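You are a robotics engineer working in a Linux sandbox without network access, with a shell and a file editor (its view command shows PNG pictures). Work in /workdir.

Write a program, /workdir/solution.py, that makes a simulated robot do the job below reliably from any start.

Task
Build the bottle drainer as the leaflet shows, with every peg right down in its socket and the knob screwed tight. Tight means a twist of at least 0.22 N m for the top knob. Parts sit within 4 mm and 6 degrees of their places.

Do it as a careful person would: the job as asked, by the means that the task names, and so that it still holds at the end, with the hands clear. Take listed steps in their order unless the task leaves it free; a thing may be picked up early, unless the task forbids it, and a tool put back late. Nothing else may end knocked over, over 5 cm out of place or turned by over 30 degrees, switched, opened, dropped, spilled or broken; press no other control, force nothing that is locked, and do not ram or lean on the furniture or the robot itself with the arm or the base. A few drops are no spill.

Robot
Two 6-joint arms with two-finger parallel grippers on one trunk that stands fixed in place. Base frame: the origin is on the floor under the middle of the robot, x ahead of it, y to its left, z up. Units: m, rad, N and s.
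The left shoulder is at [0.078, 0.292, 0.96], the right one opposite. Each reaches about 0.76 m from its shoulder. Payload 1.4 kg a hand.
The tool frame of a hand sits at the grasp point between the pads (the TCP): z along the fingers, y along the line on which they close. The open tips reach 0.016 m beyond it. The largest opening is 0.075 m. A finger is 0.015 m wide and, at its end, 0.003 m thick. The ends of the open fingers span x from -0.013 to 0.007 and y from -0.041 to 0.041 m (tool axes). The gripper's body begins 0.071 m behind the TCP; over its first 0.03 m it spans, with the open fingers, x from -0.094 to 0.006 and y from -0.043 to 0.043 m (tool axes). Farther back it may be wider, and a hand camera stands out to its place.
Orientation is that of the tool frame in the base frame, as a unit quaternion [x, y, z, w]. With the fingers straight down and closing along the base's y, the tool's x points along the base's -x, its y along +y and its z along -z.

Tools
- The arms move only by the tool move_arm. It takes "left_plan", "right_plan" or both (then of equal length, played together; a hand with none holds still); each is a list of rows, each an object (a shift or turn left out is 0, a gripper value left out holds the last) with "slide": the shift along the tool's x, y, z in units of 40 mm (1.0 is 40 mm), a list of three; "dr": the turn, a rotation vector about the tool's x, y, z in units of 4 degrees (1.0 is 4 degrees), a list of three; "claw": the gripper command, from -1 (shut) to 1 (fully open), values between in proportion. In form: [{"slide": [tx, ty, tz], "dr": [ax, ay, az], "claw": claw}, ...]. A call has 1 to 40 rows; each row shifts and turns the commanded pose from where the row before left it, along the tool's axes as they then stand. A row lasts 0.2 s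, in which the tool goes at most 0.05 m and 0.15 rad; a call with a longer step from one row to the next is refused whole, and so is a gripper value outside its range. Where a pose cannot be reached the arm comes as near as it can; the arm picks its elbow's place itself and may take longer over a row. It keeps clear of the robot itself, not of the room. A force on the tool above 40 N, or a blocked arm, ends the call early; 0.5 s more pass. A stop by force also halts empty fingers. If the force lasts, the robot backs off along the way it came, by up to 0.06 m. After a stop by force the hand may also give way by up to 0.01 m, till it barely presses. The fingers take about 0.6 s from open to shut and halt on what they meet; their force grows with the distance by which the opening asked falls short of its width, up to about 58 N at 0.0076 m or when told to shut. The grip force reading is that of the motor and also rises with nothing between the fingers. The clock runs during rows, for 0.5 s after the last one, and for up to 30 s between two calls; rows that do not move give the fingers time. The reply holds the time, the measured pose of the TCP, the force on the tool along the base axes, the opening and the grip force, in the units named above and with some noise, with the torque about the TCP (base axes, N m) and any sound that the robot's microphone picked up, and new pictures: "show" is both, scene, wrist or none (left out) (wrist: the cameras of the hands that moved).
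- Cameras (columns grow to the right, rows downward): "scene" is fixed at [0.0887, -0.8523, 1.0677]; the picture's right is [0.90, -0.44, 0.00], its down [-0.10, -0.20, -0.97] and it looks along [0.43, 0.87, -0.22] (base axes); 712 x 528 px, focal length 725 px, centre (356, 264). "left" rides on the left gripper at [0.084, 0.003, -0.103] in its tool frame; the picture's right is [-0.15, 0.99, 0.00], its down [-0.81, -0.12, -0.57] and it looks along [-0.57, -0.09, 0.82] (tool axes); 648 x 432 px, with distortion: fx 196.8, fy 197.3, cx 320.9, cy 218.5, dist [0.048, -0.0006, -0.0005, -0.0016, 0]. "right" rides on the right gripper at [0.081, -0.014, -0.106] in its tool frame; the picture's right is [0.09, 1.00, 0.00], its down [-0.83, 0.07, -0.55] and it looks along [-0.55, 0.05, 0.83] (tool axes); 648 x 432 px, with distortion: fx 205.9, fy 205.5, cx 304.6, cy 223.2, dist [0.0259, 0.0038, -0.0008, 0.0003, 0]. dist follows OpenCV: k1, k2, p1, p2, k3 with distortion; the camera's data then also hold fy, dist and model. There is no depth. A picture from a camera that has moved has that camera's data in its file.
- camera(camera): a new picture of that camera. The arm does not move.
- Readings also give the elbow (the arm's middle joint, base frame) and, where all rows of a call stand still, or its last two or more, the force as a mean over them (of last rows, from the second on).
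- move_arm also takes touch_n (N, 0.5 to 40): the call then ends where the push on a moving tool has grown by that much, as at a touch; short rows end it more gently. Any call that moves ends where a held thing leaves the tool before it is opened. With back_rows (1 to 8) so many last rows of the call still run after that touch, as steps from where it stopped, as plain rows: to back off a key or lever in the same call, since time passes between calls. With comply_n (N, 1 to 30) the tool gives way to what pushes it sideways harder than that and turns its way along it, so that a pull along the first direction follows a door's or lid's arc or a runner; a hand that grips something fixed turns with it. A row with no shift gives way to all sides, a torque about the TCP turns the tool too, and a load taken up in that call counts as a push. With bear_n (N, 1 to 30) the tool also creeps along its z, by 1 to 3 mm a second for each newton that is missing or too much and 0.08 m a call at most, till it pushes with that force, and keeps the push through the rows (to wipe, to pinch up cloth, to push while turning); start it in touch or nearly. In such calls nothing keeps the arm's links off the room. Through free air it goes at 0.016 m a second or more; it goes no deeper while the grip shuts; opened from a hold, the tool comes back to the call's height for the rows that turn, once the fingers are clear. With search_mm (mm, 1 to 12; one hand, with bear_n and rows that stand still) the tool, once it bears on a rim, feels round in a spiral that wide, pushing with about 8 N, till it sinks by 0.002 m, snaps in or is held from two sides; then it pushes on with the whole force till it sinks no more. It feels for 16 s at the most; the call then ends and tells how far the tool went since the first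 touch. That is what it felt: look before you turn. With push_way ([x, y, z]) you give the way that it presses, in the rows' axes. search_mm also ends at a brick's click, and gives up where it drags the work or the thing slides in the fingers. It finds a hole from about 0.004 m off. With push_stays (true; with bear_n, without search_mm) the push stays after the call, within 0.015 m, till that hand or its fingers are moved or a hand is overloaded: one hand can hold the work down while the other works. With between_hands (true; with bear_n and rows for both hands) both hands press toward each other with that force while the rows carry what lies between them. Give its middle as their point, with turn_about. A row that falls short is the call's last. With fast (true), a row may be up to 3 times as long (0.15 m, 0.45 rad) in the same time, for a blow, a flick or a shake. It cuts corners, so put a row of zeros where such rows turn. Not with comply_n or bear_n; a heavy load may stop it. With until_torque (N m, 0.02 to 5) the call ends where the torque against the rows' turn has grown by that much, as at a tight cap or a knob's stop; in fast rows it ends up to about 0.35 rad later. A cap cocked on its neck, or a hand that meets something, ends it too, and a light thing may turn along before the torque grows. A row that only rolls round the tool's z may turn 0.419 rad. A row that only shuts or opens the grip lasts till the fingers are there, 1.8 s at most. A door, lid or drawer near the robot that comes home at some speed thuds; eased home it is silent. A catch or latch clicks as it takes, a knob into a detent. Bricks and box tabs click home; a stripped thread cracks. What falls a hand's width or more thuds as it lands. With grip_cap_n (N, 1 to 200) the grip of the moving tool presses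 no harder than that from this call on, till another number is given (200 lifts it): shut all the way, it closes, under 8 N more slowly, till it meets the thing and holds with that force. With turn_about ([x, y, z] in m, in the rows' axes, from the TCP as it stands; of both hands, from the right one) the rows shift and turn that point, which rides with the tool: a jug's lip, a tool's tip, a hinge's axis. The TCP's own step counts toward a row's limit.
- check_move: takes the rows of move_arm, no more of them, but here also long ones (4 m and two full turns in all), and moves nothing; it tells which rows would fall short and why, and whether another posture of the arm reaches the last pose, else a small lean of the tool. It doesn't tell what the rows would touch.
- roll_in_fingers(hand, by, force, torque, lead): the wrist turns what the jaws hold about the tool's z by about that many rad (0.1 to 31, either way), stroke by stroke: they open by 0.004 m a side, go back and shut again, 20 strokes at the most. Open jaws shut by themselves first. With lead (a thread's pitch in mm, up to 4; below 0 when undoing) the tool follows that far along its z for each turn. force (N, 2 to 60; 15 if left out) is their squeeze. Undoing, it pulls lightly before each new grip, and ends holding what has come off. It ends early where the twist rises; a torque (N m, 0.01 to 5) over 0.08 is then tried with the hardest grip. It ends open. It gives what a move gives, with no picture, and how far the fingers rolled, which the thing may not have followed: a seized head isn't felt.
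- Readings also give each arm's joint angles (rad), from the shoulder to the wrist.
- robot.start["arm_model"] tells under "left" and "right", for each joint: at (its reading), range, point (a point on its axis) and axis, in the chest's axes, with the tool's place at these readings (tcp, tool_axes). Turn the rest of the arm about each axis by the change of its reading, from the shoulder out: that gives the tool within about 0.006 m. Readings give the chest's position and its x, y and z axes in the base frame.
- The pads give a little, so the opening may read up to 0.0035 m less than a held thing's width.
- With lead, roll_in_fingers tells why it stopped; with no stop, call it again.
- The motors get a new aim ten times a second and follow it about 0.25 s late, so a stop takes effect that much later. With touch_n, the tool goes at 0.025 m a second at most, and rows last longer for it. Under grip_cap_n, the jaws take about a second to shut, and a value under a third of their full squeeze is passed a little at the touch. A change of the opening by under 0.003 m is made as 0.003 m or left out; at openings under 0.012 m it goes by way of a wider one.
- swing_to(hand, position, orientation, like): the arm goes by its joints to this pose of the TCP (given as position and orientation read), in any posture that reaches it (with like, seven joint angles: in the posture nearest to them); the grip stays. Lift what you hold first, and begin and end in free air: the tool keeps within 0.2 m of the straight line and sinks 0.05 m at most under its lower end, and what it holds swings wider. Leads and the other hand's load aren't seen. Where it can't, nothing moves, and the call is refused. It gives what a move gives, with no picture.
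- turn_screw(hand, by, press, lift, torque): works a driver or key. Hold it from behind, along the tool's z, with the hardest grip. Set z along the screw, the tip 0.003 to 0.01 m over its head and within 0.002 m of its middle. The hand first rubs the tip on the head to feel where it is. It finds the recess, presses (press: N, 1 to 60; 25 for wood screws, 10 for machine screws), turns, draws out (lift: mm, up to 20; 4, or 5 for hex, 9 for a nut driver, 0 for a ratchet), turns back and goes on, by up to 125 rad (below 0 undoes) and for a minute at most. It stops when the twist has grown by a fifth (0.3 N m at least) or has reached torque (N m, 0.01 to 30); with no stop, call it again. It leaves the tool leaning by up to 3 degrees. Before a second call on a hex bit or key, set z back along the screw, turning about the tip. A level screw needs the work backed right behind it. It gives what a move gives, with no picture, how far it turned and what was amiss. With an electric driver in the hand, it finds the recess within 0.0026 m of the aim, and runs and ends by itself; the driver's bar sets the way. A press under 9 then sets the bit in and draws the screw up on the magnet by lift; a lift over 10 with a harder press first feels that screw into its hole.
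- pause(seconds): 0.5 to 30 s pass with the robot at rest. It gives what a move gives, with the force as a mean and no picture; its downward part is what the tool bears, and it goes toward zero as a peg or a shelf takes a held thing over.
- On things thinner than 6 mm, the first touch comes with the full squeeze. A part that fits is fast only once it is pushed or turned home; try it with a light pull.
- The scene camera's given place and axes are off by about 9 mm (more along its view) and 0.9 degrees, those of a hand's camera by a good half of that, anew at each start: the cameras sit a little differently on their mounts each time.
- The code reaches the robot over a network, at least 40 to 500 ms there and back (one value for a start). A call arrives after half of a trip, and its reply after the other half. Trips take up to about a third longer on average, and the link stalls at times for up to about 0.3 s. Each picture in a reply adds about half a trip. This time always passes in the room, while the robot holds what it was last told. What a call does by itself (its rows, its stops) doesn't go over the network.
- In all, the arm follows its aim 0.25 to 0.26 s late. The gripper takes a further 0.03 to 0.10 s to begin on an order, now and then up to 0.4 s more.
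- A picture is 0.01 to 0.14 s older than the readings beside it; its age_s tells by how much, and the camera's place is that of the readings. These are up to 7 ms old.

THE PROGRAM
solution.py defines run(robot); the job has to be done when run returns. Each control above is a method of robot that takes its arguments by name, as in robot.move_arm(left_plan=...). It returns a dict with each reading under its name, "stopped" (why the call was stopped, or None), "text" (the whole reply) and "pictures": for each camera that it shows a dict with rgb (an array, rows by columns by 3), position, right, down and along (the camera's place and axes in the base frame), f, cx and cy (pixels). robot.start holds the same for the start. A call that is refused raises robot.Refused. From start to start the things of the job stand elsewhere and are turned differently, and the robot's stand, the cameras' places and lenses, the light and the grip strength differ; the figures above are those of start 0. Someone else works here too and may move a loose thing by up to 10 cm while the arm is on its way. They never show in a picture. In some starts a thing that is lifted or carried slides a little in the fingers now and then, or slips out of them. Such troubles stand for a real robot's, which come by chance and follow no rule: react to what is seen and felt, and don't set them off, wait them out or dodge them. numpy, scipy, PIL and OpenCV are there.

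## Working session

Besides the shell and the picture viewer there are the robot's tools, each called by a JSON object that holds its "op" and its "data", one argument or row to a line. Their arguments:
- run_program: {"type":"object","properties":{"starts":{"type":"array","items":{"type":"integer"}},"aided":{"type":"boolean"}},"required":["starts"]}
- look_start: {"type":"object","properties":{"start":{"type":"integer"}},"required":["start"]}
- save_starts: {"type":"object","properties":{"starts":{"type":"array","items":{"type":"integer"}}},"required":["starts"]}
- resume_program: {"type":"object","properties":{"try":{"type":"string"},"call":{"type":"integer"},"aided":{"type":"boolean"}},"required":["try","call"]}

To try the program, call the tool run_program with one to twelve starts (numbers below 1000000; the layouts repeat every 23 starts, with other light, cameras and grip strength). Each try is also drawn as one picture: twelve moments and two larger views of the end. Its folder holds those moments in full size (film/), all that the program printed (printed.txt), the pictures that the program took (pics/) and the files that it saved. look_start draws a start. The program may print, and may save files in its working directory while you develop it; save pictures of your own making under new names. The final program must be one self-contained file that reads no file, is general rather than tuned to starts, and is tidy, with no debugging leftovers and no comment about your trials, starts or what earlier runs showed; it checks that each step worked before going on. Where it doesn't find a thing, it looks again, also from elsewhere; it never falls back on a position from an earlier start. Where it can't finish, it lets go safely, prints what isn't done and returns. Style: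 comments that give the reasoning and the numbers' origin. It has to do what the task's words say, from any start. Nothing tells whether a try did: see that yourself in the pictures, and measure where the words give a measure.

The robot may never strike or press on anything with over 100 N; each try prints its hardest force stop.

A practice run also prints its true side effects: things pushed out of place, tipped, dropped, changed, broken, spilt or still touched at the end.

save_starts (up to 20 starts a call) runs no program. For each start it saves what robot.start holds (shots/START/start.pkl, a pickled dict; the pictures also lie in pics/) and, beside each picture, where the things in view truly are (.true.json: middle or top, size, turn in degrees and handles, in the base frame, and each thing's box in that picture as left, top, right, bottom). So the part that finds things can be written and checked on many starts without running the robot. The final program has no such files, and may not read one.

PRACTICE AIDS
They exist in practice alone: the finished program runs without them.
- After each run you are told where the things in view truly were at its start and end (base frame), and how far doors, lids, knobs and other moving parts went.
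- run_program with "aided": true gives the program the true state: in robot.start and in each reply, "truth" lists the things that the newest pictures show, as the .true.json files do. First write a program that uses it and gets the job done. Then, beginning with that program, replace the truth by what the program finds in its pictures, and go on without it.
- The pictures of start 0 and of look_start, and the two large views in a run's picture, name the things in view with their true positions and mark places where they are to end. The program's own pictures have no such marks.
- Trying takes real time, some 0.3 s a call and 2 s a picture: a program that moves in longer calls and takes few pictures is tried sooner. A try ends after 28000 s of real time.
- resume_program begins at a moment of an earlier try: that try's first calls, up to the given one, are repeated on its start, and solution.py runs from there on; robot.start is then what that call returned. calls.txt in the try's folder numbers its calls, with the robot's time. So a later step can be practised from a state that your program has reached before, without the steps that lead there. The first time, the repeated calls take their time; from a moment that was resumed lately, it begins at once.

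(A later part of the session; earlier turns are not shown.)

```bash
cd /workdir; cat src/55_bodies.py src/60_scene.py
```

```text
# ---------------------------------------------------------------- what the belief describes
# Each body has pose(), and motion(): how that pose depends on the belief, as seven rows (shift at
# the base's origin, turn, change of scale about that origin).

class Table:
    def __init__(self, belief):
        # First guesses only (a usual table, parts of nominal size); the pictures give both.
        self.belief, self.at, self.scale_at = belief, belief.add([0.025], 0.72), belief.add([0.05], 1.0)

    @property
    def height(self):
        return self.belief.x[self.at][0]

    @property
    def scale(self):
        return self.belief.x[self.scale_at][0]

    def pose(self):
        return shift(self.height * EZ)

    def motion(self):
        M = np.zeros((7, len(self.belief.x)))
        M[2, self.at] = 1
        return M


def spread(across, along, tilt, yaw):
    """Standard deviations of a pose: mm across and along z, degrees of tilt and about z."""
    return np.r_[mm(across, across, along), np.array([tilt, tilt, yaw]) * DEG]


class Thing:
    """A part that stands on the table, sits on another part or is held by a hand: its parent."""

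    halo = 0.5 * MM

    def __init__(self, table, name):
        self.table, self.belief, self.name, self.shape = table, table.belief, name, SHAPES[name]
        self.at, self.parent, self.local = self.belief.add(np.zeros(6)), None, np.eye(4)
        self.lost = False       # a picture has shown that it isn't where it is believed to be
        self.fell_at = None     # where it was when it fell, if it has fallen

    def put(self, parent, local, sigma, pivot=None):
        self.parent, self.local = parent, local
        self.belief.forget(self.at)
        self.loosen(sigma, pivot)

    def loosen(self, sigma, pivot=None):
        """Adds doubt, in the parent's axes; the turns are about the pivot, or about its own foot."""
        arm = np.zeros(3) if pivot is None else pivot - self.in_parent()[:3, 3]
        self.belief.loosen(self.at, adjoint(shift(arm)) * sigma)

    def fall(self):
        self.fell_at, self.parent = self.middle, None

    @property
    def middle(self):
        return apply(self.pose(), self.shape.balls[:, :3].mean(0))

    @property
    def lying(self):
        return self.parent is self.table and self.local[2, 2] < 0.9

    def face(self, yaw, sigma):
        """Sets its turn about the parent's z anew."""
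        self.local = pose(rot(yaw * EZ), self.local[:3, 3])
        self.belief.forget(self.at.stop - 1)
        self.loosen(np.r_[np.zeros(5), sigma])

    def pass_to(self, parent):
        """Gives it a new parent where it is, keeping what is known of its pose."""
        T, before = self.pose(), self.motion()
        self.parent, self.local = parent, rigid(inv(parent.pose()) @ T)
        self.belief.x[self.at] = 0
        after = self.motion()
        own, after[:, self.at] = after[:6, self.at].copy(), 0
        A, P = np.linalg.solve(own, (before - after)[:6]), self.belief.P
        P[self.at] = A @ P
        P[:, self.at] = P @ A.T

    @property
    def base(self):
        """The table or the hand that bears it in the end; None while it isn't found."""
        return self.parent.base if isinstance(self.parent, Thing) else self.parent

    def rides_on(self, other):
        return self is other or isinstance(self.parent, Thing) and self.parent.rides_on(other)

    def in_parent(self):
        x = self.belief.x[self.at]
        return pose(rot(x[3:]) @ self.local[:3, :3], self.local[:3, 3] + x[:3])

    def pose(self):
        T = self.parent.pose() @ self.in_parent()
        return T if isinstance(self.parent, Thing) else T @ zoom(self.table.scale)

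    def motion(self):
        M, foot = self.parent.motion(), self.pose()[:3, 3]
        M[:6, self.at] = adjoint(pose(rigid(self.parent.pose())[:3, :3], foot))
        if not isinstance(self.parent, Thing):
            M[:, self.table.scale_at.start] = np.r_[-foot, 0, 0, 0, 1] / self.table.scale
        return M


class Hand:
    """Where a hand truly is: its motors' angles plus the errors that the pictures reveal.

    The sizes of these errors come from fitting this model to pictures taken in many postures.
    """

    FLEX = np.array([0, 0.86, 0.4, 5.5, 14, 0]) * 1e-3      # rad per N m of the arm's own weight
    PLAY = np.array([2.4, 0.7, 0.2, 0.3, 0.7, 0.8]) * 1e-3  # rad that a link trails its motor
    WOBBLE = np.array([0.8, 1.0, 1.0, 1.8, 1.8, 1.8]) * 1e-3    # what is left, changing with the posture
    MOST = 0.15     # rad: the amendment grows as the elbow straightens, and is cut short at this size
    halo = 1.5 * MM

    def __init__(self, belief, side):
        self.belief, self.side = belief, side
        self.offsets, self.wobble = belief.add([0.035, 0.008, 0.009, 0.045, 0.022, 0.04]), belief.add(self.WOBBLE)
        # The readings are amended as if the arm's base stood elsewhere, such that in spite of the
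        # joints' offsets the TCP is about right while the hand points down.
        self.footing = belief.add([0.002, 0.003, 0.002, 0.004, 0.007, 0.005], [0, 0, 0, 0, -0.021, 0])
        for part, joint, lever in ((0, 2, 0.24), (0, 3, 0.24), (2, 3, -0.044), (5, 0, -side), (5, 4, 0.33 * side)):
            belief.tie(self.footing.start + part, self.offsets.start + joint, lever)
        self.motors, self.drive, self.gap = np.zeros(6), np.zeros(6), OPEN
        self.sag, self.known = np.zeros(6), (None, None, None)

    def moved(self, motors, drive, torques=0.0):
        """Takes new motor angles, the way (-1 to 1) in which each leans on its link, and what it exerts."""
        keep = 0.97 * np.exp(-np.abs(motors - self.motors).sum() / 0.8)
        self.belief.forget(self.wobble, keep)
        self.belief.loosen(self.wobble, np.diag(self.WOBBLE) * np.sqrt(1 - keep ** 2))
        self.motors, self.drive, self.sag = motors, drive, self.flex(motors, torques)

    def loosen(self):
        self.belief.loosen(self.wobble, np.diag(6 * self.WOBBLE))

    def flex(self, q, torques):
        return self.FLEX * (weight_torques(self.side, frames(self.side, q)) - torques)

    @property
    def shape(self):
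        return hand_shape(int(round(self.gap / MM)))

    def amendment(self, motors):
        """The joints' step that stands in for the displaced base, the share of it that is made, and its map."""
        F, at = frames(self.side, motors), shift(shoulder(self.side))
        footing, inverse = self.belief.x[self.footing], damped_inverse(jacobian(self.side, F))
        move = (at @ nudge(footing) @ inv(at) @ F[6] - F[6])[..., :3, 3:]
        step = (inverse[..., :3] @ move)[..., 0] + inverse[..., 3:] @ footing[3:]
        return step, np.minimum(1, self.MOST / np.abs(step).max(-1, keepdims=True)), inverse

    def motors_for(self, q, rounds=8):
        motors = bare = q - self.belief.x[self.offsets] - self.belief.x[self.wobble]
        for _ in range(rounds):
            step, share, _ = self.amendment(np.nan_to_num(motors))
            motors = bare - share * step
        return motors

    def posture(self):
        """The links' true angles and poses."""
        x = self.belief.x
        bare = self.motors + x[self.offsets] + x[self.wobble] + self.sag - self.PLAY * self.drive
        key = bare.tobytes() + x[self.footing].tobytes()
        if self.known[0] != key:
            step, share, _ = self.amendment(self.motors)
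            self.known = key, bare + share * step, frames(self.side, bare + share * step)
        return self.known[1:]

    @property
    def q(self):
        return self.posture()[0]

    def pose(self, link=6):
        return self.posture()[1][link]

    def solve(self, T):
        return ik(self.side, T)

    def leeway(self, q):
        return np.minimum(leeway(self.motors_for(q - self.sag, 2)), leeway(q) + 0.02)

    def motion(self):
        step, share, inverse = self.amendment(self.motors)
        rate, k = inverse @ adjoint(shift(shoulder(self.side) - self.pose()[:3, 3])), np.abs(step).argmax()
        M = np.zeros((7, len(self.belief.x)))
        M[:6, self.offsets] = M[:6, self.wobble] = screws(self.side, self.posture()[1])
        M[:6, self.footing] = M[:6, self.offsets] @ (share * (rate - (share < 1) * np.outer(step / step[k], rate[k])))
        return M


class Limb:
    """A shape that rides on a link of an arm."""

    halo = 0.0

    def __init__(self, hand, link, shape):
        self.hand, self.link, self.shape, self.motion = hand, link, shape, hand.motion

    def pose(self):
        return self.hand.pose(self.link)


class Camera:
    """A hand's camera; it sits some millimetres and tenths of a degree off its stated place."""

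    def __init__(self, hand, picture):
        self.hand, self.at = hand, hand.belief.add([0.003, 0.003, 0.005, 0.005, 0.005, 0.005])
        axes = Rotation.from_matrix(np.array([picture[k] for k in ('right', 'down', 'along')]).T)
        self.mount = inv(fk(hand.side, hand.motors)) @ pose(axes.as_matrix(), picture['position'])
        # Its housing, a cube of 24 mm behind the lens, and the bar that carries it from the gripper's motor.
        root, housing = mm(-14, 0, -110), apply(self.mount, mm(0, 0, -12))
        corners = np.array(list(itertools.product((-1, 1), repeat=3))) @ self.mount[:3, :3].T
        self.shape = Shape()
        self.shape.solid(housing + 16 * MM * corners)
        self.shape.solid([p + mm(0, y, z) for p in (root, housing) for y in (-9, 9) for z in (-9, 9)])
        self.shape.beads(root, housing, 9 * MM)
        for corner in housing + 7 * MM * corners:
            self.shape.beads(corner, corner, 9 * MM)

    def pose(self):
        return self.hand.pose() @ self.mount @ nudge(self.hand.belief.x[self.at])

    def motion(self):
        M = self.hand.motion()
        M[:6, self.at] = adjoint(self.pose())
        return M


# ---------------------------------------------------------------- finding and following things

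WORK_REACH = 0.82       # no part farther than this from both shoulders can be taken
STANDING = spread(60, 0.15, 0.05, 12)       # on the table, anywhere near
IN_RACK = spread(0.3, 0.3, 0.5, 0)
SLID = np.r_[mm(4, 0.3, 4), np.array([1.5, 8, 1.5]) * DEG]      # between the pads, in the tool's axes
GRIPPED = np.r_[mm(0.5, 0.5, 0.3), np.array([0.6, 2, 0.6]) * DEG]


def colour_masks(view, grey):
    """Which pixels have which material's colour, judged against the grey of the table.

    Taking ratios to the table removes the camera's colour cast and the strength of the light.
    """
    r, g, b = np.moveaxis(np.log((view.smooth + 10) / (grey + 10)), 2, 0)
    light, warm = (r + g + b) / 3, r - b
    plain = (np.abs(warm) < 0.3) & (np.abs(r - g) < 0.2) & (np.abs(b - g) < 0.25)
    wood = (warm > 0.22) & (r - g > 0.03) & (r - g < 0.6) & (g - b > 0.1)
    return {'red hub': r - g > 0.65, 'green hub': (g - r > 0.22) & (g - b > 0.12),
            'dish': plain & (light > 0.35), 'knob': plain & (light < -0.45),
            'rack': wood & (light > -1.0), 'peg': wood & (light > -0.4), 'spacer': wood & (light > -0.5),
            'table': plain & (np.abs(warm) < 0.18) & (light > -0.7) & (light < 0.3)}


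def templates(thing):
    """The ways a thing may stand, each with points inside it and points on the table around it."""
    name, ring = thing.name, Shape.ring(12)
    if name == 'dish':
        return [(T, np.vstack([0.05 * ring, 0.095 * ring]) + 0.02 * EZ, 0.14 * ring + 0.02 * EZ)
                for T in hinge(2, heading(thing.local) + np.array([0, -20, 20] if thing.parent else [0]) * DEG)]
    if name == 'rack':
        top = np.array([mm(x, y, 28) for x in (0, -36, 36) for y in (0, -56, -28, 28, 56)])
        around = np.clip(ring * 0.12, mm(-62, -82, 0), mm(62, 82, 0)) + 0.014 * EZ
        return [(T, apply(T, top), apply(T, around)) for T in hinge(2, np.arange(0, 360, 15) * DEG)]
    core = SHAPES[name].balls[:, :3]
    if name in MOUTHS:
        return [(T, apply(T, core), 0.07 * ring + 0.02 * EZ) for T in hinge(2, np.arange(0, 60, 15) * DEG)]
    core = np.vstack([core, *(p + 0.009 * ring[::3] for p in core)])
    return [(np.eye(4), core, 0.034 * ring + 0.015 * EZ)]


def enough(thing):
    """The share of its edges that a thing shows at the least; a hub's own faces differ little in shade."""
    return 0.34 if thing.name in MOUTHS else 0.47


class Scene:
    """The things of the job and where they are believed to be."""

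    def __init__(self):
        self.belief = Belief()
        self.table = Table(self.belief)
        names = ['dish', 'green hub', 'red hub', 'spacer', 'knob'] + ['rack'] * 2 + ['peg'] * 12
        self.things = [Thing(self.table, name) for name in names]
        self.dish, self.green, self.red, self.spacer, self.knob = self.things[:5]
        self.racks, self.pegs = self.things[5:7], self.things[7:]
        for k, peg in enumerate(self.pegs):
            peg.put(self.racks[k // 6], RACK_HOLES[k % 6], IN_RACK)
        self.cameras, self.surveyed = [], False
        x, y = np.mgrid[0.17:0.88:0.006, -0.72:0.72:0.006].reshape(2, -1)
        self.cells = np.c_[x, y, 0 * x][np.hypot(x - 0.06, np.abs(y) - 0.3) < WORK_REACH]

    def known(self):
        return [t for t in self.things if t.base]

    def located(self, thing):
        return thing.base is not None and not self.root(thing).lost

    def group(self, thing):
        return [t for t in self.things if t.rides_on(thing)]

    def hiders(self, view):
        """All that can block a camera's view."""
        other = next(c for c in self.cameras if c is not view.camera)
        limbs = [Limb(other.hand, k, shape) for k, shape in [*LINKS.items(), (6, other.shape)]]
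        return [view.camera.hand, other.hand, *limbs, *self.known()]

    def fit(self, view, things, span=35):
        return Fit(self.belief, view, things, self.hiders(view), span)

    def in_view(self, view, things):
        if not things:
            return []
        return [t for t, seen in zip(things, Outline(view, things, self.hiders(view)).seen) if seen > 3]

    def follow(self, view):
        """Corrects the belief by a picture, and notes in the view how well each thing shows in it."""
        things, before = self.in_view(view, self.known()), self.belief.save()
        view.report, view.fitted = {}, []
        while things:
            fit = self.fit(view, things)
            view.report.update(zip(things, zip(fit.hits, fit.seen, fit.whole)))
            # What isn't where it should be must not pull the rest off.
            there = [t for t in things if self.support(view, t) > 0.3 and self.support(view, self.root(t)) > 0.33]
            if len(there) == len(things) and fit.score > 0.4:
                view.fitted = things
                return
            self.belief.restore(before)
            things = there if len(there) < len(things) else []

    def second_try(self, view, before, things, loosen):
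        """Fits a view again from an earlier belief with more doubt; keeps that if these things fit much better."""
        def merit():
            hits, seen, _ = sum((view.report[t] for t in things if t in view.fitted), np.zeros(3))
            return np.array([hits, hits / max(seen, 4)])

        first, notes, to_beat = self.belief.save(), (view.report, view.fitted), 1.08 * merit() + [3, 0]
        self.belief.restore(before)
        loosen()
        self.follow(view)
        log(1, '   second try', len(things), all(merit() > to_beat), merit(), to_beat)
        if all(merit() > to_beat):
            return True
        self.belief.restore(first)
        view.report, view.fitted = notes
        return False

    def likeliest(self, view, thing, choices, put, span):
        """Puts a thing in each of several ways, and keeps the one that fits the picture best."""
        before, trials = self.belief.save(), []
        for choice in choices:
            put(choice)
            fit = self.fit(view, self.group(thing), span)
            trials.append((fit.hits.sum() - 0.3 * fit.seen.sum(), thing.local, self.belief.save(), fit))
            self.belief.restore(before)
        log(1, '   likeliest', thing.name, [round(t[0]) for t in trials])
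        _, thing.local, after, fit = max(trials, key=lambda trial: trial[0])
        self.belief.restore(after)
        return fit

    def find_tip(self, view, peg):
        """Finds how far a peg that is held over a hub has pivoted between the pads.

        The edge of its tip is easily mistaken for the socket's, so this goes by where the wood's
        colour gives way to green, to red or to the dark of the hole.
        """
        pivots = np.arange(-14, 14, 0.4) * DEG
        T = inv(view.camera.pose()) @ peg.parent.pose() @ hinge(1, pivots) @ peg.in_parent()
        tips = np.c_[5 * MM * unit(inv(T)[:, :3, 3] * [1, 1, 0]), np.ones(len(T))]
        colour = np.log(sample(view.smooth, view.project((T @ tips[..., None])[:, :3, 0])) + 10)
        r, g, b = (colour - np.median(colour[:12], axis=0)).T
        wood = (r - g > -0.2) & (r - g < 0.35) & (r + g + b > -3)
        pivot = pivots[np.cumsum(wood - 0.5).argmax()]
        log(1, '   tip', round(pivot / DEG, 1))
        if abs(pivot) > 1.5 * DEG and pivot < pivots[-1]:
            peg.put(peg.parent, turn(pivot * EY) @ peg.in_parent(), GRIPPED, pivot=np.zeros(3))

    @staticmethod
    def root(thing):
        return Scene.root(thing.parent) if isinstance(thing.parent, Thing) else thing

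    def tally(self, view, thing):
        return np.sum([view.report.get(t, (0, 0, 0)) for t in self.group(thing)], axis=0)

    def support(self, view, thing):
        """The share of a thing's expected edges, and of those of what it bears, that the view has."""
        hits, seen, _ = self.tally(view, thing)
        return hits / max(seen, 4)

    def shows(self, view, thing, least=None):
        """True if the view shows the thing where it is believed to be, False if not, None if it can't tell."""
        _, seen, whole = self.tally(view, thing)
        if seen < 12 or seen < min(0.4 * whole, 80):
            return None
        return bool(self.support(view, thing) > (least or enough(thing)))

    def update(self, view):
        """Follows the known things in a picture and searches it for those that are missing."""
        standing = [t for t in self.things if t.parent is self.table]
        for thing in standing:
            thing.loosen(spread(0.2, 0, 0, 0.1))       # so that an early error doesn't stay for good
        before = self.belief.save()
        self.follow(view)
        found, expected, _ = sum((self.tally(view, t) for t in standing), np.zeros(3))
        if found < 0.55 * expected:
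            self.second_try(view, before, self.things, view.camera.hand.loosen)
        for thing in standing:
            if self.shows(view, thing) is not None:
                thing.lost = not self.shows(view, thing, 0.3)
        self.search(view, [t for t in self.things if not t.parent and t.name != 'peg'
                           or t in standing and (t.lost or self.shows(view, t) is False)])

    def unexplained(self, view, skip):
        """Colour masks of the picture, and a mask of what no hand and no known thing covers."""
        to_camera = inv(view.camera.pose())
        px = np.mgrid[0:view.size[0]:3, 0:view.size[1]:3].T + 1.0
        rays = np.dstack([(px - view.centre) / view.f, np.ones(px.shape[:2])])
        solids = merge(h.shape.placed(to_camera @ h.pose(), 3 * MM) for h in self.hiders(view) if h not in skip)
        free = ~hidden(2 * rays.reshape(-1, 3), solids).reshape(px.shape[:2])
        free = cv2.resize(free.astype(np.uint8), tuple(view.size), interpolation=cv2.INTER_NEAREST) & view.valid
        cells = self.cells[::7]
        cells = cells[(np.abs(cells[:, 0] - 0.55) < 0.22) & (np.abs(cells[:, 1]) < 0.55)]
        px = view.project(apply(to_camera @ self.table.pose(), cells))
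        px = px[sample(free, px) > 0]
        grey = np.median(sample(view.smooth, px) if len(px) > 20 else view.smooth.reshape(-1, 3), axis=0)
        return colour_masks(view, grey), free

    def candidates(self, view, name, masks, free, ways):
        """The poses at which the colours suggest such a thing: a few at each of the likeliest places."""
        to_camera = inv(view.camera.pose()) @ self.table.pose()
        layers = (np.dstack([masks[name], masks['table'], free]) & free[..., None]).astype(np.float32)

        def share(cells, points):
            return sample(layers, view.project(apply(to_camera, cells[:, None] + points))).mean(1).T

        scores = np.zeros((len(ways), len(self.cells)))
        for score, (_, core, around) in zip(scores, ways):
            i = share(self.cells, core[::len(core) // 4])[0] > 0.35
            (inner, _, shown), (outer, table, open_) = share(self.cells[i], core), share(self.cells[i], around)
            score[i] = inner / np.maximum(shown, 0.7) - outer / np.maximum(open_, 0.3) - (table < 0.15)
        for _ in range(4):
            near = norm(self.cells - self.cells[scores.max(0).argmax()]) < norm(ways[0][2]).min()
            local = scores * near
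            for k in np.argsort(-local.max(1))[:6]:
                if local[k].max() > max(0.4, local.max() - 0.25):
                    yield local[k].max(), shift(self.cells[local[k].argmax()]) @ ways[k][0]
            scores[:, near] = 0

    def find(self, view, thing, masks, free):
        """Searches a picture for a thing by its colour, and accepts it if its outline fits there too."""
        group, before, was = self.group(thing), self.belief.save(), (thing.parent, thing.local)
        best = None
        for colour, T in self.candidates(view, thing.name, masks, free, templates(thing)):
            thing.put(self.table, T, STANDING)
            fit = self.fit(view, group, span=12 if thing is self.dish else 8)
            merit = fit.score + 0.2 * colour
            shown = fit.seen.sum() > max(10, 0.65 * Outline(view, group, []).seen.sum(), 0.35 * fit.whole.sum())
            log(2, '   cand', thing.name, T[:2, 3], round(colour, 2), round(fit.score, 2), fit.seen.sum().round(), shown)
            if shown and fit.score > enough(thing) + 0.07 and (best is None or merit > best[0]):
                best = merit, T, self.belief.save(), fit
            self.belief.restore(before)
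        thing.parent, thing.local = was
        if best:
            _, thing.local, after, fit = best
            thing.parent, thing.lost = self.table, False
            self.belief.restore(after)
            view.report.update(zip(group, zip(fit.hits, fit.seen, fit.whole)))
            log(1, '   found', thing.name, thing.pose()[:2, 3], round(fit.score, 2))
        return bool(best)

    def search(self, view, wanted):
        """Looks for these things in a picture, the large ones first."""
        wanted, masks = sorted(wanted, key=lambda t: list(SHAPES).index(t.name)), None
        for thing in list(wanted):
            masks = masks or self.unexplained(view, [t for t in self.things if self.root(t) in wanted])
            if self.find(view, thing, *masks):
                wanted.remove(thing)
                masks = None
```

```bash
cd /workdir; cat src/70_arm.py src/75_space.py src/80_job.py
```

```text
# ---------------------------------------------------------------- driving an arm

class Trouble(Exception):
    """A step went otherwise than planned."""


class NoWay(Trouble):
    """A move was not begun, since there is no room or reach for it."""


def wrench(force, point, torque=(0, 0, 0)):
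    """A force through a point, and a torque, as force and moment about the base's origin."""
    return np.r_[force, np.cross(point, force) + torque]


class Arm:
    """Leads a hand through true postures, making up for its errors, friction and softness.

    Each motor is a spring between its aim and its angle. So the aim has to lead by the friction,
    and by the give under any force that the hand is to exert; what it leads by beyond that tells
    the force that the hand meets.
    """

    # How far a moving motor trails its aim (rad), how much that grows for each N m of the arm's
    # weight, and how it scatters: all from the readings after many free moves.
    FRICTION = np.array([4.3, 3.7, 9.4, 10.2, 8.4, 6.5]) * 1e-3
    BEARING = np.array([0, 0.3, 0, 0, 0, 0])
    SCATTER = np.array([1.1, 1.6, 1.8, 2.3, 1.2, 1.2]) * 1e-3
    # The commanded pose (m, rad) jitters from call to call, and slowly drifts from the sum of the rows.
    JITTER, DRIFT = np.repeat([[0.45, 1.9], [0.15, 0.25]], 3, axis=1) * 1e-3
    ROW = 0.044, 0.14       # m and rad: a little under what move_arm allows in a row

    def __init__(self, robot, belief, name, side):
        self.robot, self.name, self.side, self.hand = robot, name, side, Hand(belief, side)
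        # What the aim has to make up for: friction, drift, the share of the arm's own weight that
        # each motor leaves unbalanced, and the weight in the hand.
        self.trim = Belief()
        self.friction = self.trim.add(0.15 * self.FRICTION, self.FRICTION)
        self.drift, self.balance, self.weight = map(self.trim.add, (3 * self.DRIFT, [0.018] * 6, [0]))
        self.aim, self.give, self.opening = self.motors(robot.start), np.zeros(6), OPEN
        self.read(robot.start)
        self.camera = Camera(self.hand, robot.start['pictures'][name])
        self.way_out = None     # the pose to which the hand can safely back off from a tight place

    def motors(self, reply):
        """The motors' angles; they come rounded to 0.1 degree, and the TCP's reading refines them."""
        q = np.delete(reply[f'{self.name}_joint angles'], 2)
        F = frames(self.side, q)
        J = jacobian(self.side, F)[:3]
        return q + J.T @ np.linalg.solve(J @ J.T + 0.02 * np.eye(3), reply[f'{self.name}_position'] - F[6][:3, 3])

    def leads(self, q):
        """How far each motor trails its aim in a posture, for each unit of each part of the trim."""
        F = frames(self.side, q)
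        J, torques = jacobian(self.side, F), weight_torques(self.side, F)
        return np.c_[np.diag(1 + self.BEARING * np.abs(torques)), damped_inverse(J),
                     np.diag(torques / STIFFNESS), J[2] / STIFFNESS]

    def read(self, reply):
        motors = self.motors(reply)
        self.trim.loosen(self.drift, np.diag(self.DRIFT))
        give = self.give + self.leads(motors)[:, self.weight] @ self.trim.x[self.weight]
        self.hand.moved(motors, np.tanh((self.aim - motors) / 0.002), STIFFNESS * give)
        self.hand.gap = max(0.0, reply[f'{self.name}_finger_gap'])
        self.force, self.torque = (np.array(reply[f'{self.name}_ft_{k}']) for k in ('force', 'torque'))

    def bear(self, weight):
        """Takes up a load of about this weight, or none."""
        self.trim.forget(self.weight)
        self.trim.x[self.weight] = weight
        self.trim.loosen(self.weight, 0.3 * weight * np.eye(1))

    def relax(self):
        """Sets the aim to where the arm is; after a stop this also makes the aim known again."""
        self.aim, self.give = np.clip(self.hand.motors, LOW + 0.01, HIGH - 0.01), np.zeros(6)
        self.trim.forget(self.drift)
        self.trim.loosen(self.drift, np.diag(3 * self.DRIFT))
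        T = fk(self.side, self.aim)
        try:
            self.read(self.robot.swing_to(hand=self.name, position=T[:3, 3].tolist(),
                                          orientation=Rotation.from_matrix(T[:3, :3]).as_quat().tolist(),
                                          like=np.insert(self.aim, 2, 0).tolist()))
        except self.robot.Refused as why:
            print(f'The {self.name} arm could not be set to its reading: {why}')

    def aims(self, path, wrenches):
        """The aims that take the hand through these postures while it exerts these wrenches."""
        at, ways, x = self.hand.q, None, self.trim.x
        for q, load in zip(path, np.broadcast_to(wrenches, (len(path), 6))):
            leads = self.leads(q)
            friction, weight = (leads[:, k] @ x[k] for k in (self.friction, self.weight))
            drift = leads @ x - friction - weight
            if ways is None:
                ways = np.clip((self.aim - self.hand.motors - self.give - drift - weight) / friction, -1, 1)
            # A joint that hardly has to move keeps the lead that it has.
            at, ways = q, np.sign(q - at) + (ways - np.sign(q - at)) * np.exp(-np.abs(q - at) / 0.0015)
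            self.give = load @ screws(self.side, frames(self.side, q)) / STIFFNESS
            ahead = ways * friction + weight + self.give
            sag = self.hand.flex(self.hand.motors_for(q, 1), STIFFNESS * (weight + self.give))
            motors = self.hand.motors_for(q - sag + Hand.PLAY * np.tanh(ahead / 0.002))
            yield np.clip(motors + ahead + drift, LOW - [0, 0, 0.1, 0, 0, 0] + 0.008, HIGH - 0.008)

    def rows(self, start, end):
        """The rows of move_arm from one aim to the next."""
        for n in itertools.count(1):
            T = fk(self.side, np.linspace(start, end, n + 1))
            steps = [(D[:3, 3], rotvec(D)) for D in inv(T[:-1]) @ T[1:]]
            if np.all(norm(np.array(steps)) < self.ROW):
                return [{'slide': (p / 0.04).tolist(), 'dr': (r / (4 * DEG)).tolist()} for p, r in steps]

    def play(self, path, wrenches=np.zeros(6), opening=None, free=False):
        """Runs through true postures. A move in free air also shows how great the friction is now."""
        rows, motors = [], self.hand.motors
        for aim in self.aims(path, wrenches):
            rows += self.rows(self.aim, aim)
            self.aim = aim
        rows.append({'slide': [0, 0, 0]})
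        if opening is not None:
            self.opening, rows[0]['claw'] = opening, float(2 * opening / OPEN - 1)
        for first in range(0, len(rows), 40):
            try:
                reply = self.robot.move_arm(**{f'{self.name}_plan': rows[first:first + 40]})
                self.read(reply)
                why = reply['stopped'] or 'out of reach' in reply['text'] and 'out of reach'
            except self.robot.Refused as refusal:
                why = f'refused: {refusal}'
            if why:
                self.relax()
                raise Trouble(f'the {self.name} arm stopped short ({why})')
        if free:
            moved = self.hand.motors - motors if len(path) < 4 else path[-1] - path[-4]
            self.learn(np.sign(moved) * (np.abs(moved) > 0.002) * (np.abs(self.hand.motors - motors) > 0.002))

    def learn(self, ways):
        """Updates the trim after a free move that ended going these ways; a joint at rest tells little."""
        leads = self.leads(self.hand.motors)
        resting = (ways == 0) * 0.65 * (leads[:, self.friction] @ self.FRICTION)
        jitter = leads[:, self.drift] * self.JITTER
        leads[:, self.friction] *= ways
        log(3, 'LAG', self.side, *self.hand.motors.round(3), *ways, *((self.aim - self.hand.motors) * 1e3).round(1), self.hand.gap, *(leads @ self.trim.x * 1e3).round(1), *(self.trim.x[6:18] * 1e3).round(1), self.trim.x[-1].round(2))
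        self.trim.measure(leads, self.aim - self.hand.motors,
                          np.diag(self.SCATTER ** 2 + resting ** 2) + jitter @ jitter.T)

    def follow(self, poses, **how):
        path = self.hand.solve(poses)
        if self.hand.leeway(path).min() < -0.03:
            raise NoWay(f"the way is beyond the {self.name} arm's reach")
        self.play(path, **how)

    def slide(self, T, step=6 * MM, **how):
        """Goes straight to a pose, about this far in each row."""
        start = self.hand.pose()
        move, spin = T[:3, 3] - start[:3, 3], rotvec(T @ inv(start))
        n = int(np.ceil((norm(move) + 0.1 * norm(spin)) / step + 1e-6))
        self.follow(np.array([pose(rot(k * spin) @ start[:3, :3], start[:3, 3] + k * move)
                              for k in np.arange(1, n + 1) / n]), **how)

    def jaws(self, opening):
        """Opens or shuts the fingers. Any push is ended first, or the sprung arm would leap."""
        if self.give.any():
            self.play([self.hand.q] * 3)
        self.play([self.hand.q] * 3, opening=opening)

    def view(self):
        return View(self.robot.camera(camera=self.name)['pictures'][self.name], self.camera)


# ---------------------------------------------------------------- planning moves

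DOWN = turn(np.pi * EY)     # the hand pointing straight down, with its camera toward the robot


def slant(bearing, pitch):
    """The hand turned to a bearing, with its fingers raised forward from straight down by pitch."""
    return hinge(2, bearing) @ hinge(1, -np.asarray(pitch)) @ DOWN


class Space:
    """The room that one arm has, with its fingers so far open and with what it holds."""

    MARGIN = 18 * MM        # on the way from one place to another
    LEEWAY = 0.05           # rad kept from the joints' limits
    DICE = np.random.default_rng(0)

    def __init__(self, scene, arm, opening=None, ignore=(), alone=False):
        self.hand = arm.hand
        things = [t for t in scene.known() if t not in ignore]
        other = next(c for c in scene.cameras if c is not arm.camera)
        limbs = [Limb(other.hand, k, s) for k, s in [*LINKS.items(), (6, other.shape), (6, other.hand.shape)]]
        self.solids = merge([BODY, *(limb.shape.placed(limb.pose(), 15 * MM) for limb in limbs if not alone),
                             *(t.shape.placed(t.pose()) for t in things if t.base is not arm.hand)])
        gap = max(arm.hand.gap, arm.opening) if opening is None else opening
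        held = [carry(inv(arm.hand.pose()) @ t.pose(), t.shape.balls) for t in things if t.base is arm.hand]
        self.balls = np.vstack([hand_shape(int(round(gap / MM))).balls, arm.camera.shape.balls, *held])
        # Until the table has been surveyed, the arm stays above the height of the post.
        self.floor = scene.table.height + (0 if scene.surveyed else 0.245)

    def spheres(self, q):
        F = frames(self.hand.side, q)
        return np.concatenate([carry(F[6], self.balls), *(carry(F[k], s.balls) for k, s in LINKS.items())], axis=-2)

    def clearance(self, q):
        B = self.spheres(q)
        return np.minimum(gaps(B, self.solids, 0.03), B[..., 2] - B[..., 3] - self.floor).min(-1)

    def cost(self, poses, least=0.0):
        """Rates rows of poses that belong together: the nearer a limit or a thing the worse, inf if barred."""
        q = self.hand.solve(poses)
        ok, cost = leeway(q).min(-1) > 0, np.full(q.shape[:-2], np.inf)
        if ok.any():
            q = q[ok]
            room, clear, stretched = self.hand.leeway(q).min(-1), self.clearance(q).min(-1), stretch(q).max(-1)
            twisted = norm(q[:, 0, 4:] - [np.pi / 2, 0]) ** 2
            cramped = np.exp(-np.maximum(clear, 0) / 0.006)
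            cost[ok] = np.where((room > self.LEEWAY) & (clear > least),
                                0.25 * twisted + 2 * np.exp(-room / 0.1) + 3 * stretched + 10 * stretched ** 2
                                + 3 * cramped + 6 * cramped ** 4, np.inf)
        return cost

    def route(self, goal):
        """Postures along a clear way to a posture: the shortest through a net of raised stopovers."""
        start, rng = self.hand.q, self.DICE
        ends = np.array([start, goal])
        at_ends = self.clearance(ends)
        # Beyond the work stand the leaflet, bottles and a wall: no stopover lies farther out than need be.
        farthest = max(0.56, norm(self.spheres(ends)[..., :2] - shoulder(self.hand.side)[:2]).max() + 0.02)

        def between(a, b, step):
            return np.linspace(a, b, 2 + int(norm((b - a) * LEVER) / step))[1:]

        def clear(q):
            # Near either end there is only as much room as that end leaves.
            need = (at_ends - 2 * MM + 8 * margin * norm((q[:, None] - ends) * LEVER)).min(1)
            return self.clearance(q) > np.minimum(need, margin)

        for count, scatter, margin in ((0, 0, self.MARGIN), (60, 0.12, self.MARGIN), (200, 0.35, self.MARGIN),
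                                       (200, 0.2, self.MARGIN / 3)):
            stops = start + np.clip(rng.uniform(-0.2, 1.2, (count, 1)), 0, 1) * (goal - start)
            stops += rng.uniform(0, 3 * scatter, (count, 2)) @ [[0, -1, 0, 0.5, 0, 0], [0, -0.3, -1, 0.8, 0, 0]]
            stops += rng.normal(0, scatter, (count, 6)) * [0.6, 0.3, 0.3, 1, 1, 1]
            # Some more lie all round both ends, to lead out of tight places.
            near = np.tile(fk(self.hand.side, ends), (count // 5, 1, 1))
            near[:, :3, 3] += 0.05 * unit(rng.normal(0.7 * EZ, 1, (len(near), 3)))
            stops = np.vstack([stops, self.hand.solve(near)])
            stops = stops[self.hand.leeway(stops) > self.LEEWAY]
            out = norm(self.spheres(stops)[..., :2] - shoulder(self.hand.side)[:2]).max(1, initial=0)
            nodes = np.vstack([ends, stops[clear(stops) & (out < farthest)]])
            length, passed = norm((nodes[:, None] - nodes) * LEVER) + 0.03, set()
            for _ in range(150):
                total, towards = dijkstra(length, indices=1, return_predecessors=True)
                if np.isinf(total[0]):
                    break
                legs = [(0, towards[0])]
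                while legs[-1][1] != 1:
                    legs.append((legs[-1][1], towards[legs[-1][1]]))
                for a, b in legs:
                    if (a, b) not in passed and not clear(between(nodes[a], nodes[b], 0.01)).all():
                        length[a, b] = length[b, a] = np.inf
                        break
                    passed.add((a, b))
                else:
                    path = np.vstack([start, *(between(nodes[a], nodes[b], 0.035) for a, b in legs)])
                    return np.vstack([path[1:-1], path[-1] + 0.3 * (path[-2] - path[-1]), goal])
        raise NoWay('there is no clear way for the arm')

    def viewpoint(self, camera, point, distance, pitch, aside=0.0):
        """A posture from which the camera sees a point, as near to the view asked for as can be."""
        to_point = point - shoulder(self.hand.side)
        turned, tilted, farther, skewed = np.array(list(itertools.product(
            np.arange(-60, 61, 20) * DEG, np.arange(-30, 46, 15) * DEG, (1, 1.25, 1.6, 2.1), (-0.5, 0, 0.5)))).T
        T = slant(np.arctan2(to_point[1], to_point[0]) + aside + turned, pitch + tilted)
        # The part of the picture that the fingers leave free lies a little off the tool's z.
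        sight = distance * farther[:, None] * unit([-0.22, 0, 0.97] + skewed[:, None] * EY)
        T[:, :3, 3] = point - (T[:, :3, :3] @ (camera.mount[:3, 3] + sight)[..., None])[..., 0]
        cost = self.cost(T[:, None], self.MARGIN) + 2 * turned ** 2 + 3 * tilted ** 2 + 3 * np.log(farther) + skewed ** 2
        planes, bounds = self.solids
        for k in np.argsort(cost)[:np.isfinite(cost).sum()]:
            eye = apply(T[k], camera.mount[:3, 3])
            short = (point - eye) * (1 - 0.06 / norm(point - eye))
            if not hidden(short[None], (planes @ shift(eye), bounds - [*eye, 0]))[0]:
                return self.hand.solve(T[k])
        raise NoWay('there is no place to look from')


# ---------------------------------------------------------------- looking about

class Crew:
    """Both arms and what their cameras have shown."""

    # Views that together cover an arm's half of the table: x, y, the hand's pitch and its turn aside.
    SURVEY = (0.42, 0.42, 10, 0), (0.62, 0.46, 20, -30), (0.68, 0.2, 50, 25), (0.6, 0.04, 20, 0), (0.42, 0.12, 15, -25)

    def __init__(self, robot):
        self.scene = Scene()
        self.table, self.dish = self.scene.table, self.scene.dish
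        self.arms = [Arm(robot, self.scene.belief, name, side) for name, side in (('left', -1), ('right', 1))]
        self.scene.cameras = [arm.camera for arm in self.arms]

    def other(self, arm):
        return self.arms[arm is self.arms[0]]

    def nearest(self, point):
        return sorted(self.arms, key=lambda arm: norm(point - shoulder(arm.side)))

    @staticmethod
    def rest(arm):
        """The posture in which an arm waits: drawn in, high, and turned away from the work."""
        return arm.hand.solve(shift((0.27, -0.47 * arm.side, 1.03)) @ slant(-0.7 * arm.side, 25 * DEG))

    def parked(self, arm):
        return norm((self.rest(arm) - arm.hand.q) * LEVER) < 0.04

    def park(self, arm):
        if not self.parked(arm):
            arm.play(Space(self.scene, arm).route(self.rest(arm)), free=True)

    def go(self, arm, q, opening=None):
        space = Space(self.scene, arm, None if opening is None else max(opening, arm.opening))
        arm.play(space.route(q), opening=opening, free=True)

    @staticmethod
    def back_off(arm):
        """Leaves a tight place by the way noted for it, as far as the arm reaches."""
        goal, arm.way_out = arm.way_out, None
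        for short in () if goal is None else (0, 0.2, 0.4, 0.6, 0.8):
            with contextlib.suppress(NoWay):
                return arm.slide(shift(short * (arm.hand.pose() - goal)[:3, 3]) @ goal, free=True)

    def look(self, arm, view=None):
        view = view or arm.view()
        T0 = arm.hand.pose()  # dev
        self.scene.update(view)
        trace(self, arm, view, T0)
        return view

    def look_at(self, arm, point, distance, pitch, aside=0.0):
        self.park(self.other(arm))
        self.go(arm, Space(self.scene, arm).viewpoint(arm.camera, np.array(point), distance, pitch, aside))
        return self.look(arm)

    def wake(self):
        """Lifts both hands above the post's height."""
        for arm in self.arms:
            arm.relax()
            x, y, z = arm.hand.pose()[:3, 3]
            bearing = arm.side * arm.hand.q[0]
            up = arm.hand.solve(shift((x, y, max(z, 1.02))) @ slant(bearing, np.arange(10, 70, 10) * DEG))
            arm.play(np.linspace(arm.hand.q, up[np.argmax(arm.hand.leeway(up) > 0.1)], 7), opening=OPEN)

    def survey(self):
        """Looks over the whole table from above. This also measures the errors of arms and cameras."""
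        scene, fingers, taken = self.scene, finger_outline(OPEN), []
        prior = scene.belief.P.copy()
        for arm in self.arms:
            self.park(self.other(arm))
            for x, y, pitch, aside in self.SURVEY:
                point = np.array([x, -arm.side * y, self.table.height])
                self.go(arm, Space(scene, arm).viewpoint(arm.camera, point, 0.36, pitch * DEG, arm.side * aside * DEG))
                view = arm.view()
                T0 = arm.hand.pose()  # dev
                Fit(scene.belief, view, [Limb(arm.hand, 6, fingers)], [])
                scene.update(view)
                trace(self, arm, view, T0)
                taken.append((arm, view, [(a.hand.motors, a.hand.drive) for a in self.arms]))
        # The first pictures were fitted from poor guesses; go through them all again from the good one.
        scene.belief.P = prior
        for thing in scene.things:
            if thing.parent is self.table:
                thing.loosen(STANDING)
        for arm, view, postures in taken:
            for a, posture in zip(self.arms, postures):
                a.hand.moved(*posture)
            T0 = arm.hand.pose()  # dev
            fit = Fit(scene.belief, view, [Limb(arm.hand, 6, fingers)], [])
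            log(2, '   fingers', round(fit.score, 2), (scene.belief.x[arm.camera.at] * 1e3).round(1))
            scene.update(view)
            trace(self, arm, view, T0)

    def seek(self, things):
        """Looks for any one of these things: where it was last, then over the whole table from three angles."""
        last = [(*t.pose()[:2, 3], 25, aside) for t in things[:1] if t.parent for aside in (0, 40)]
        table = [(x, side * y, pitch + raised, turned - side * aside) for raised, turned in ((0, 0), (15, 45), (15, -45))
                 for side in (1, -1) for x, y, pitch, aside in self.SURVEY]
        for x, y, pitch, aside in last + table:
            if any(self.scene.located(t) for t in things):
                return
            point = np.array([x, y, self.table.height])
            self.look_at(self.nearest(point)[0], point, 0.3, pitch * DEG, aside * DEG)
        raise Trouble(f"the {things[0].name} can't be found")

    def find_key(self):
        """Finds which way the post's hexagon faces, from its edges in a close view."""
        for thing in [self.dish, *self.scene.racks]:
            self.seek([thing])
        self.scene.surveyed = True
        point = apply(self.dish.pose(), 0.13 * EZ)
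        view = self.look_at(self.nearest(point)[0], point, 0.14, 45 * DEG)
        if not self.scene.shows(view, self.dish):
            raise Trouble('the dish is not where it was')
        self.dish.shape = KEYED_DISH
        self.scene.likeliest(view, self.dish, np.arange(0, 60, 10) * DEG, lambda yaw: self.dish.face(yaw, 10 * DEG), 0)
```

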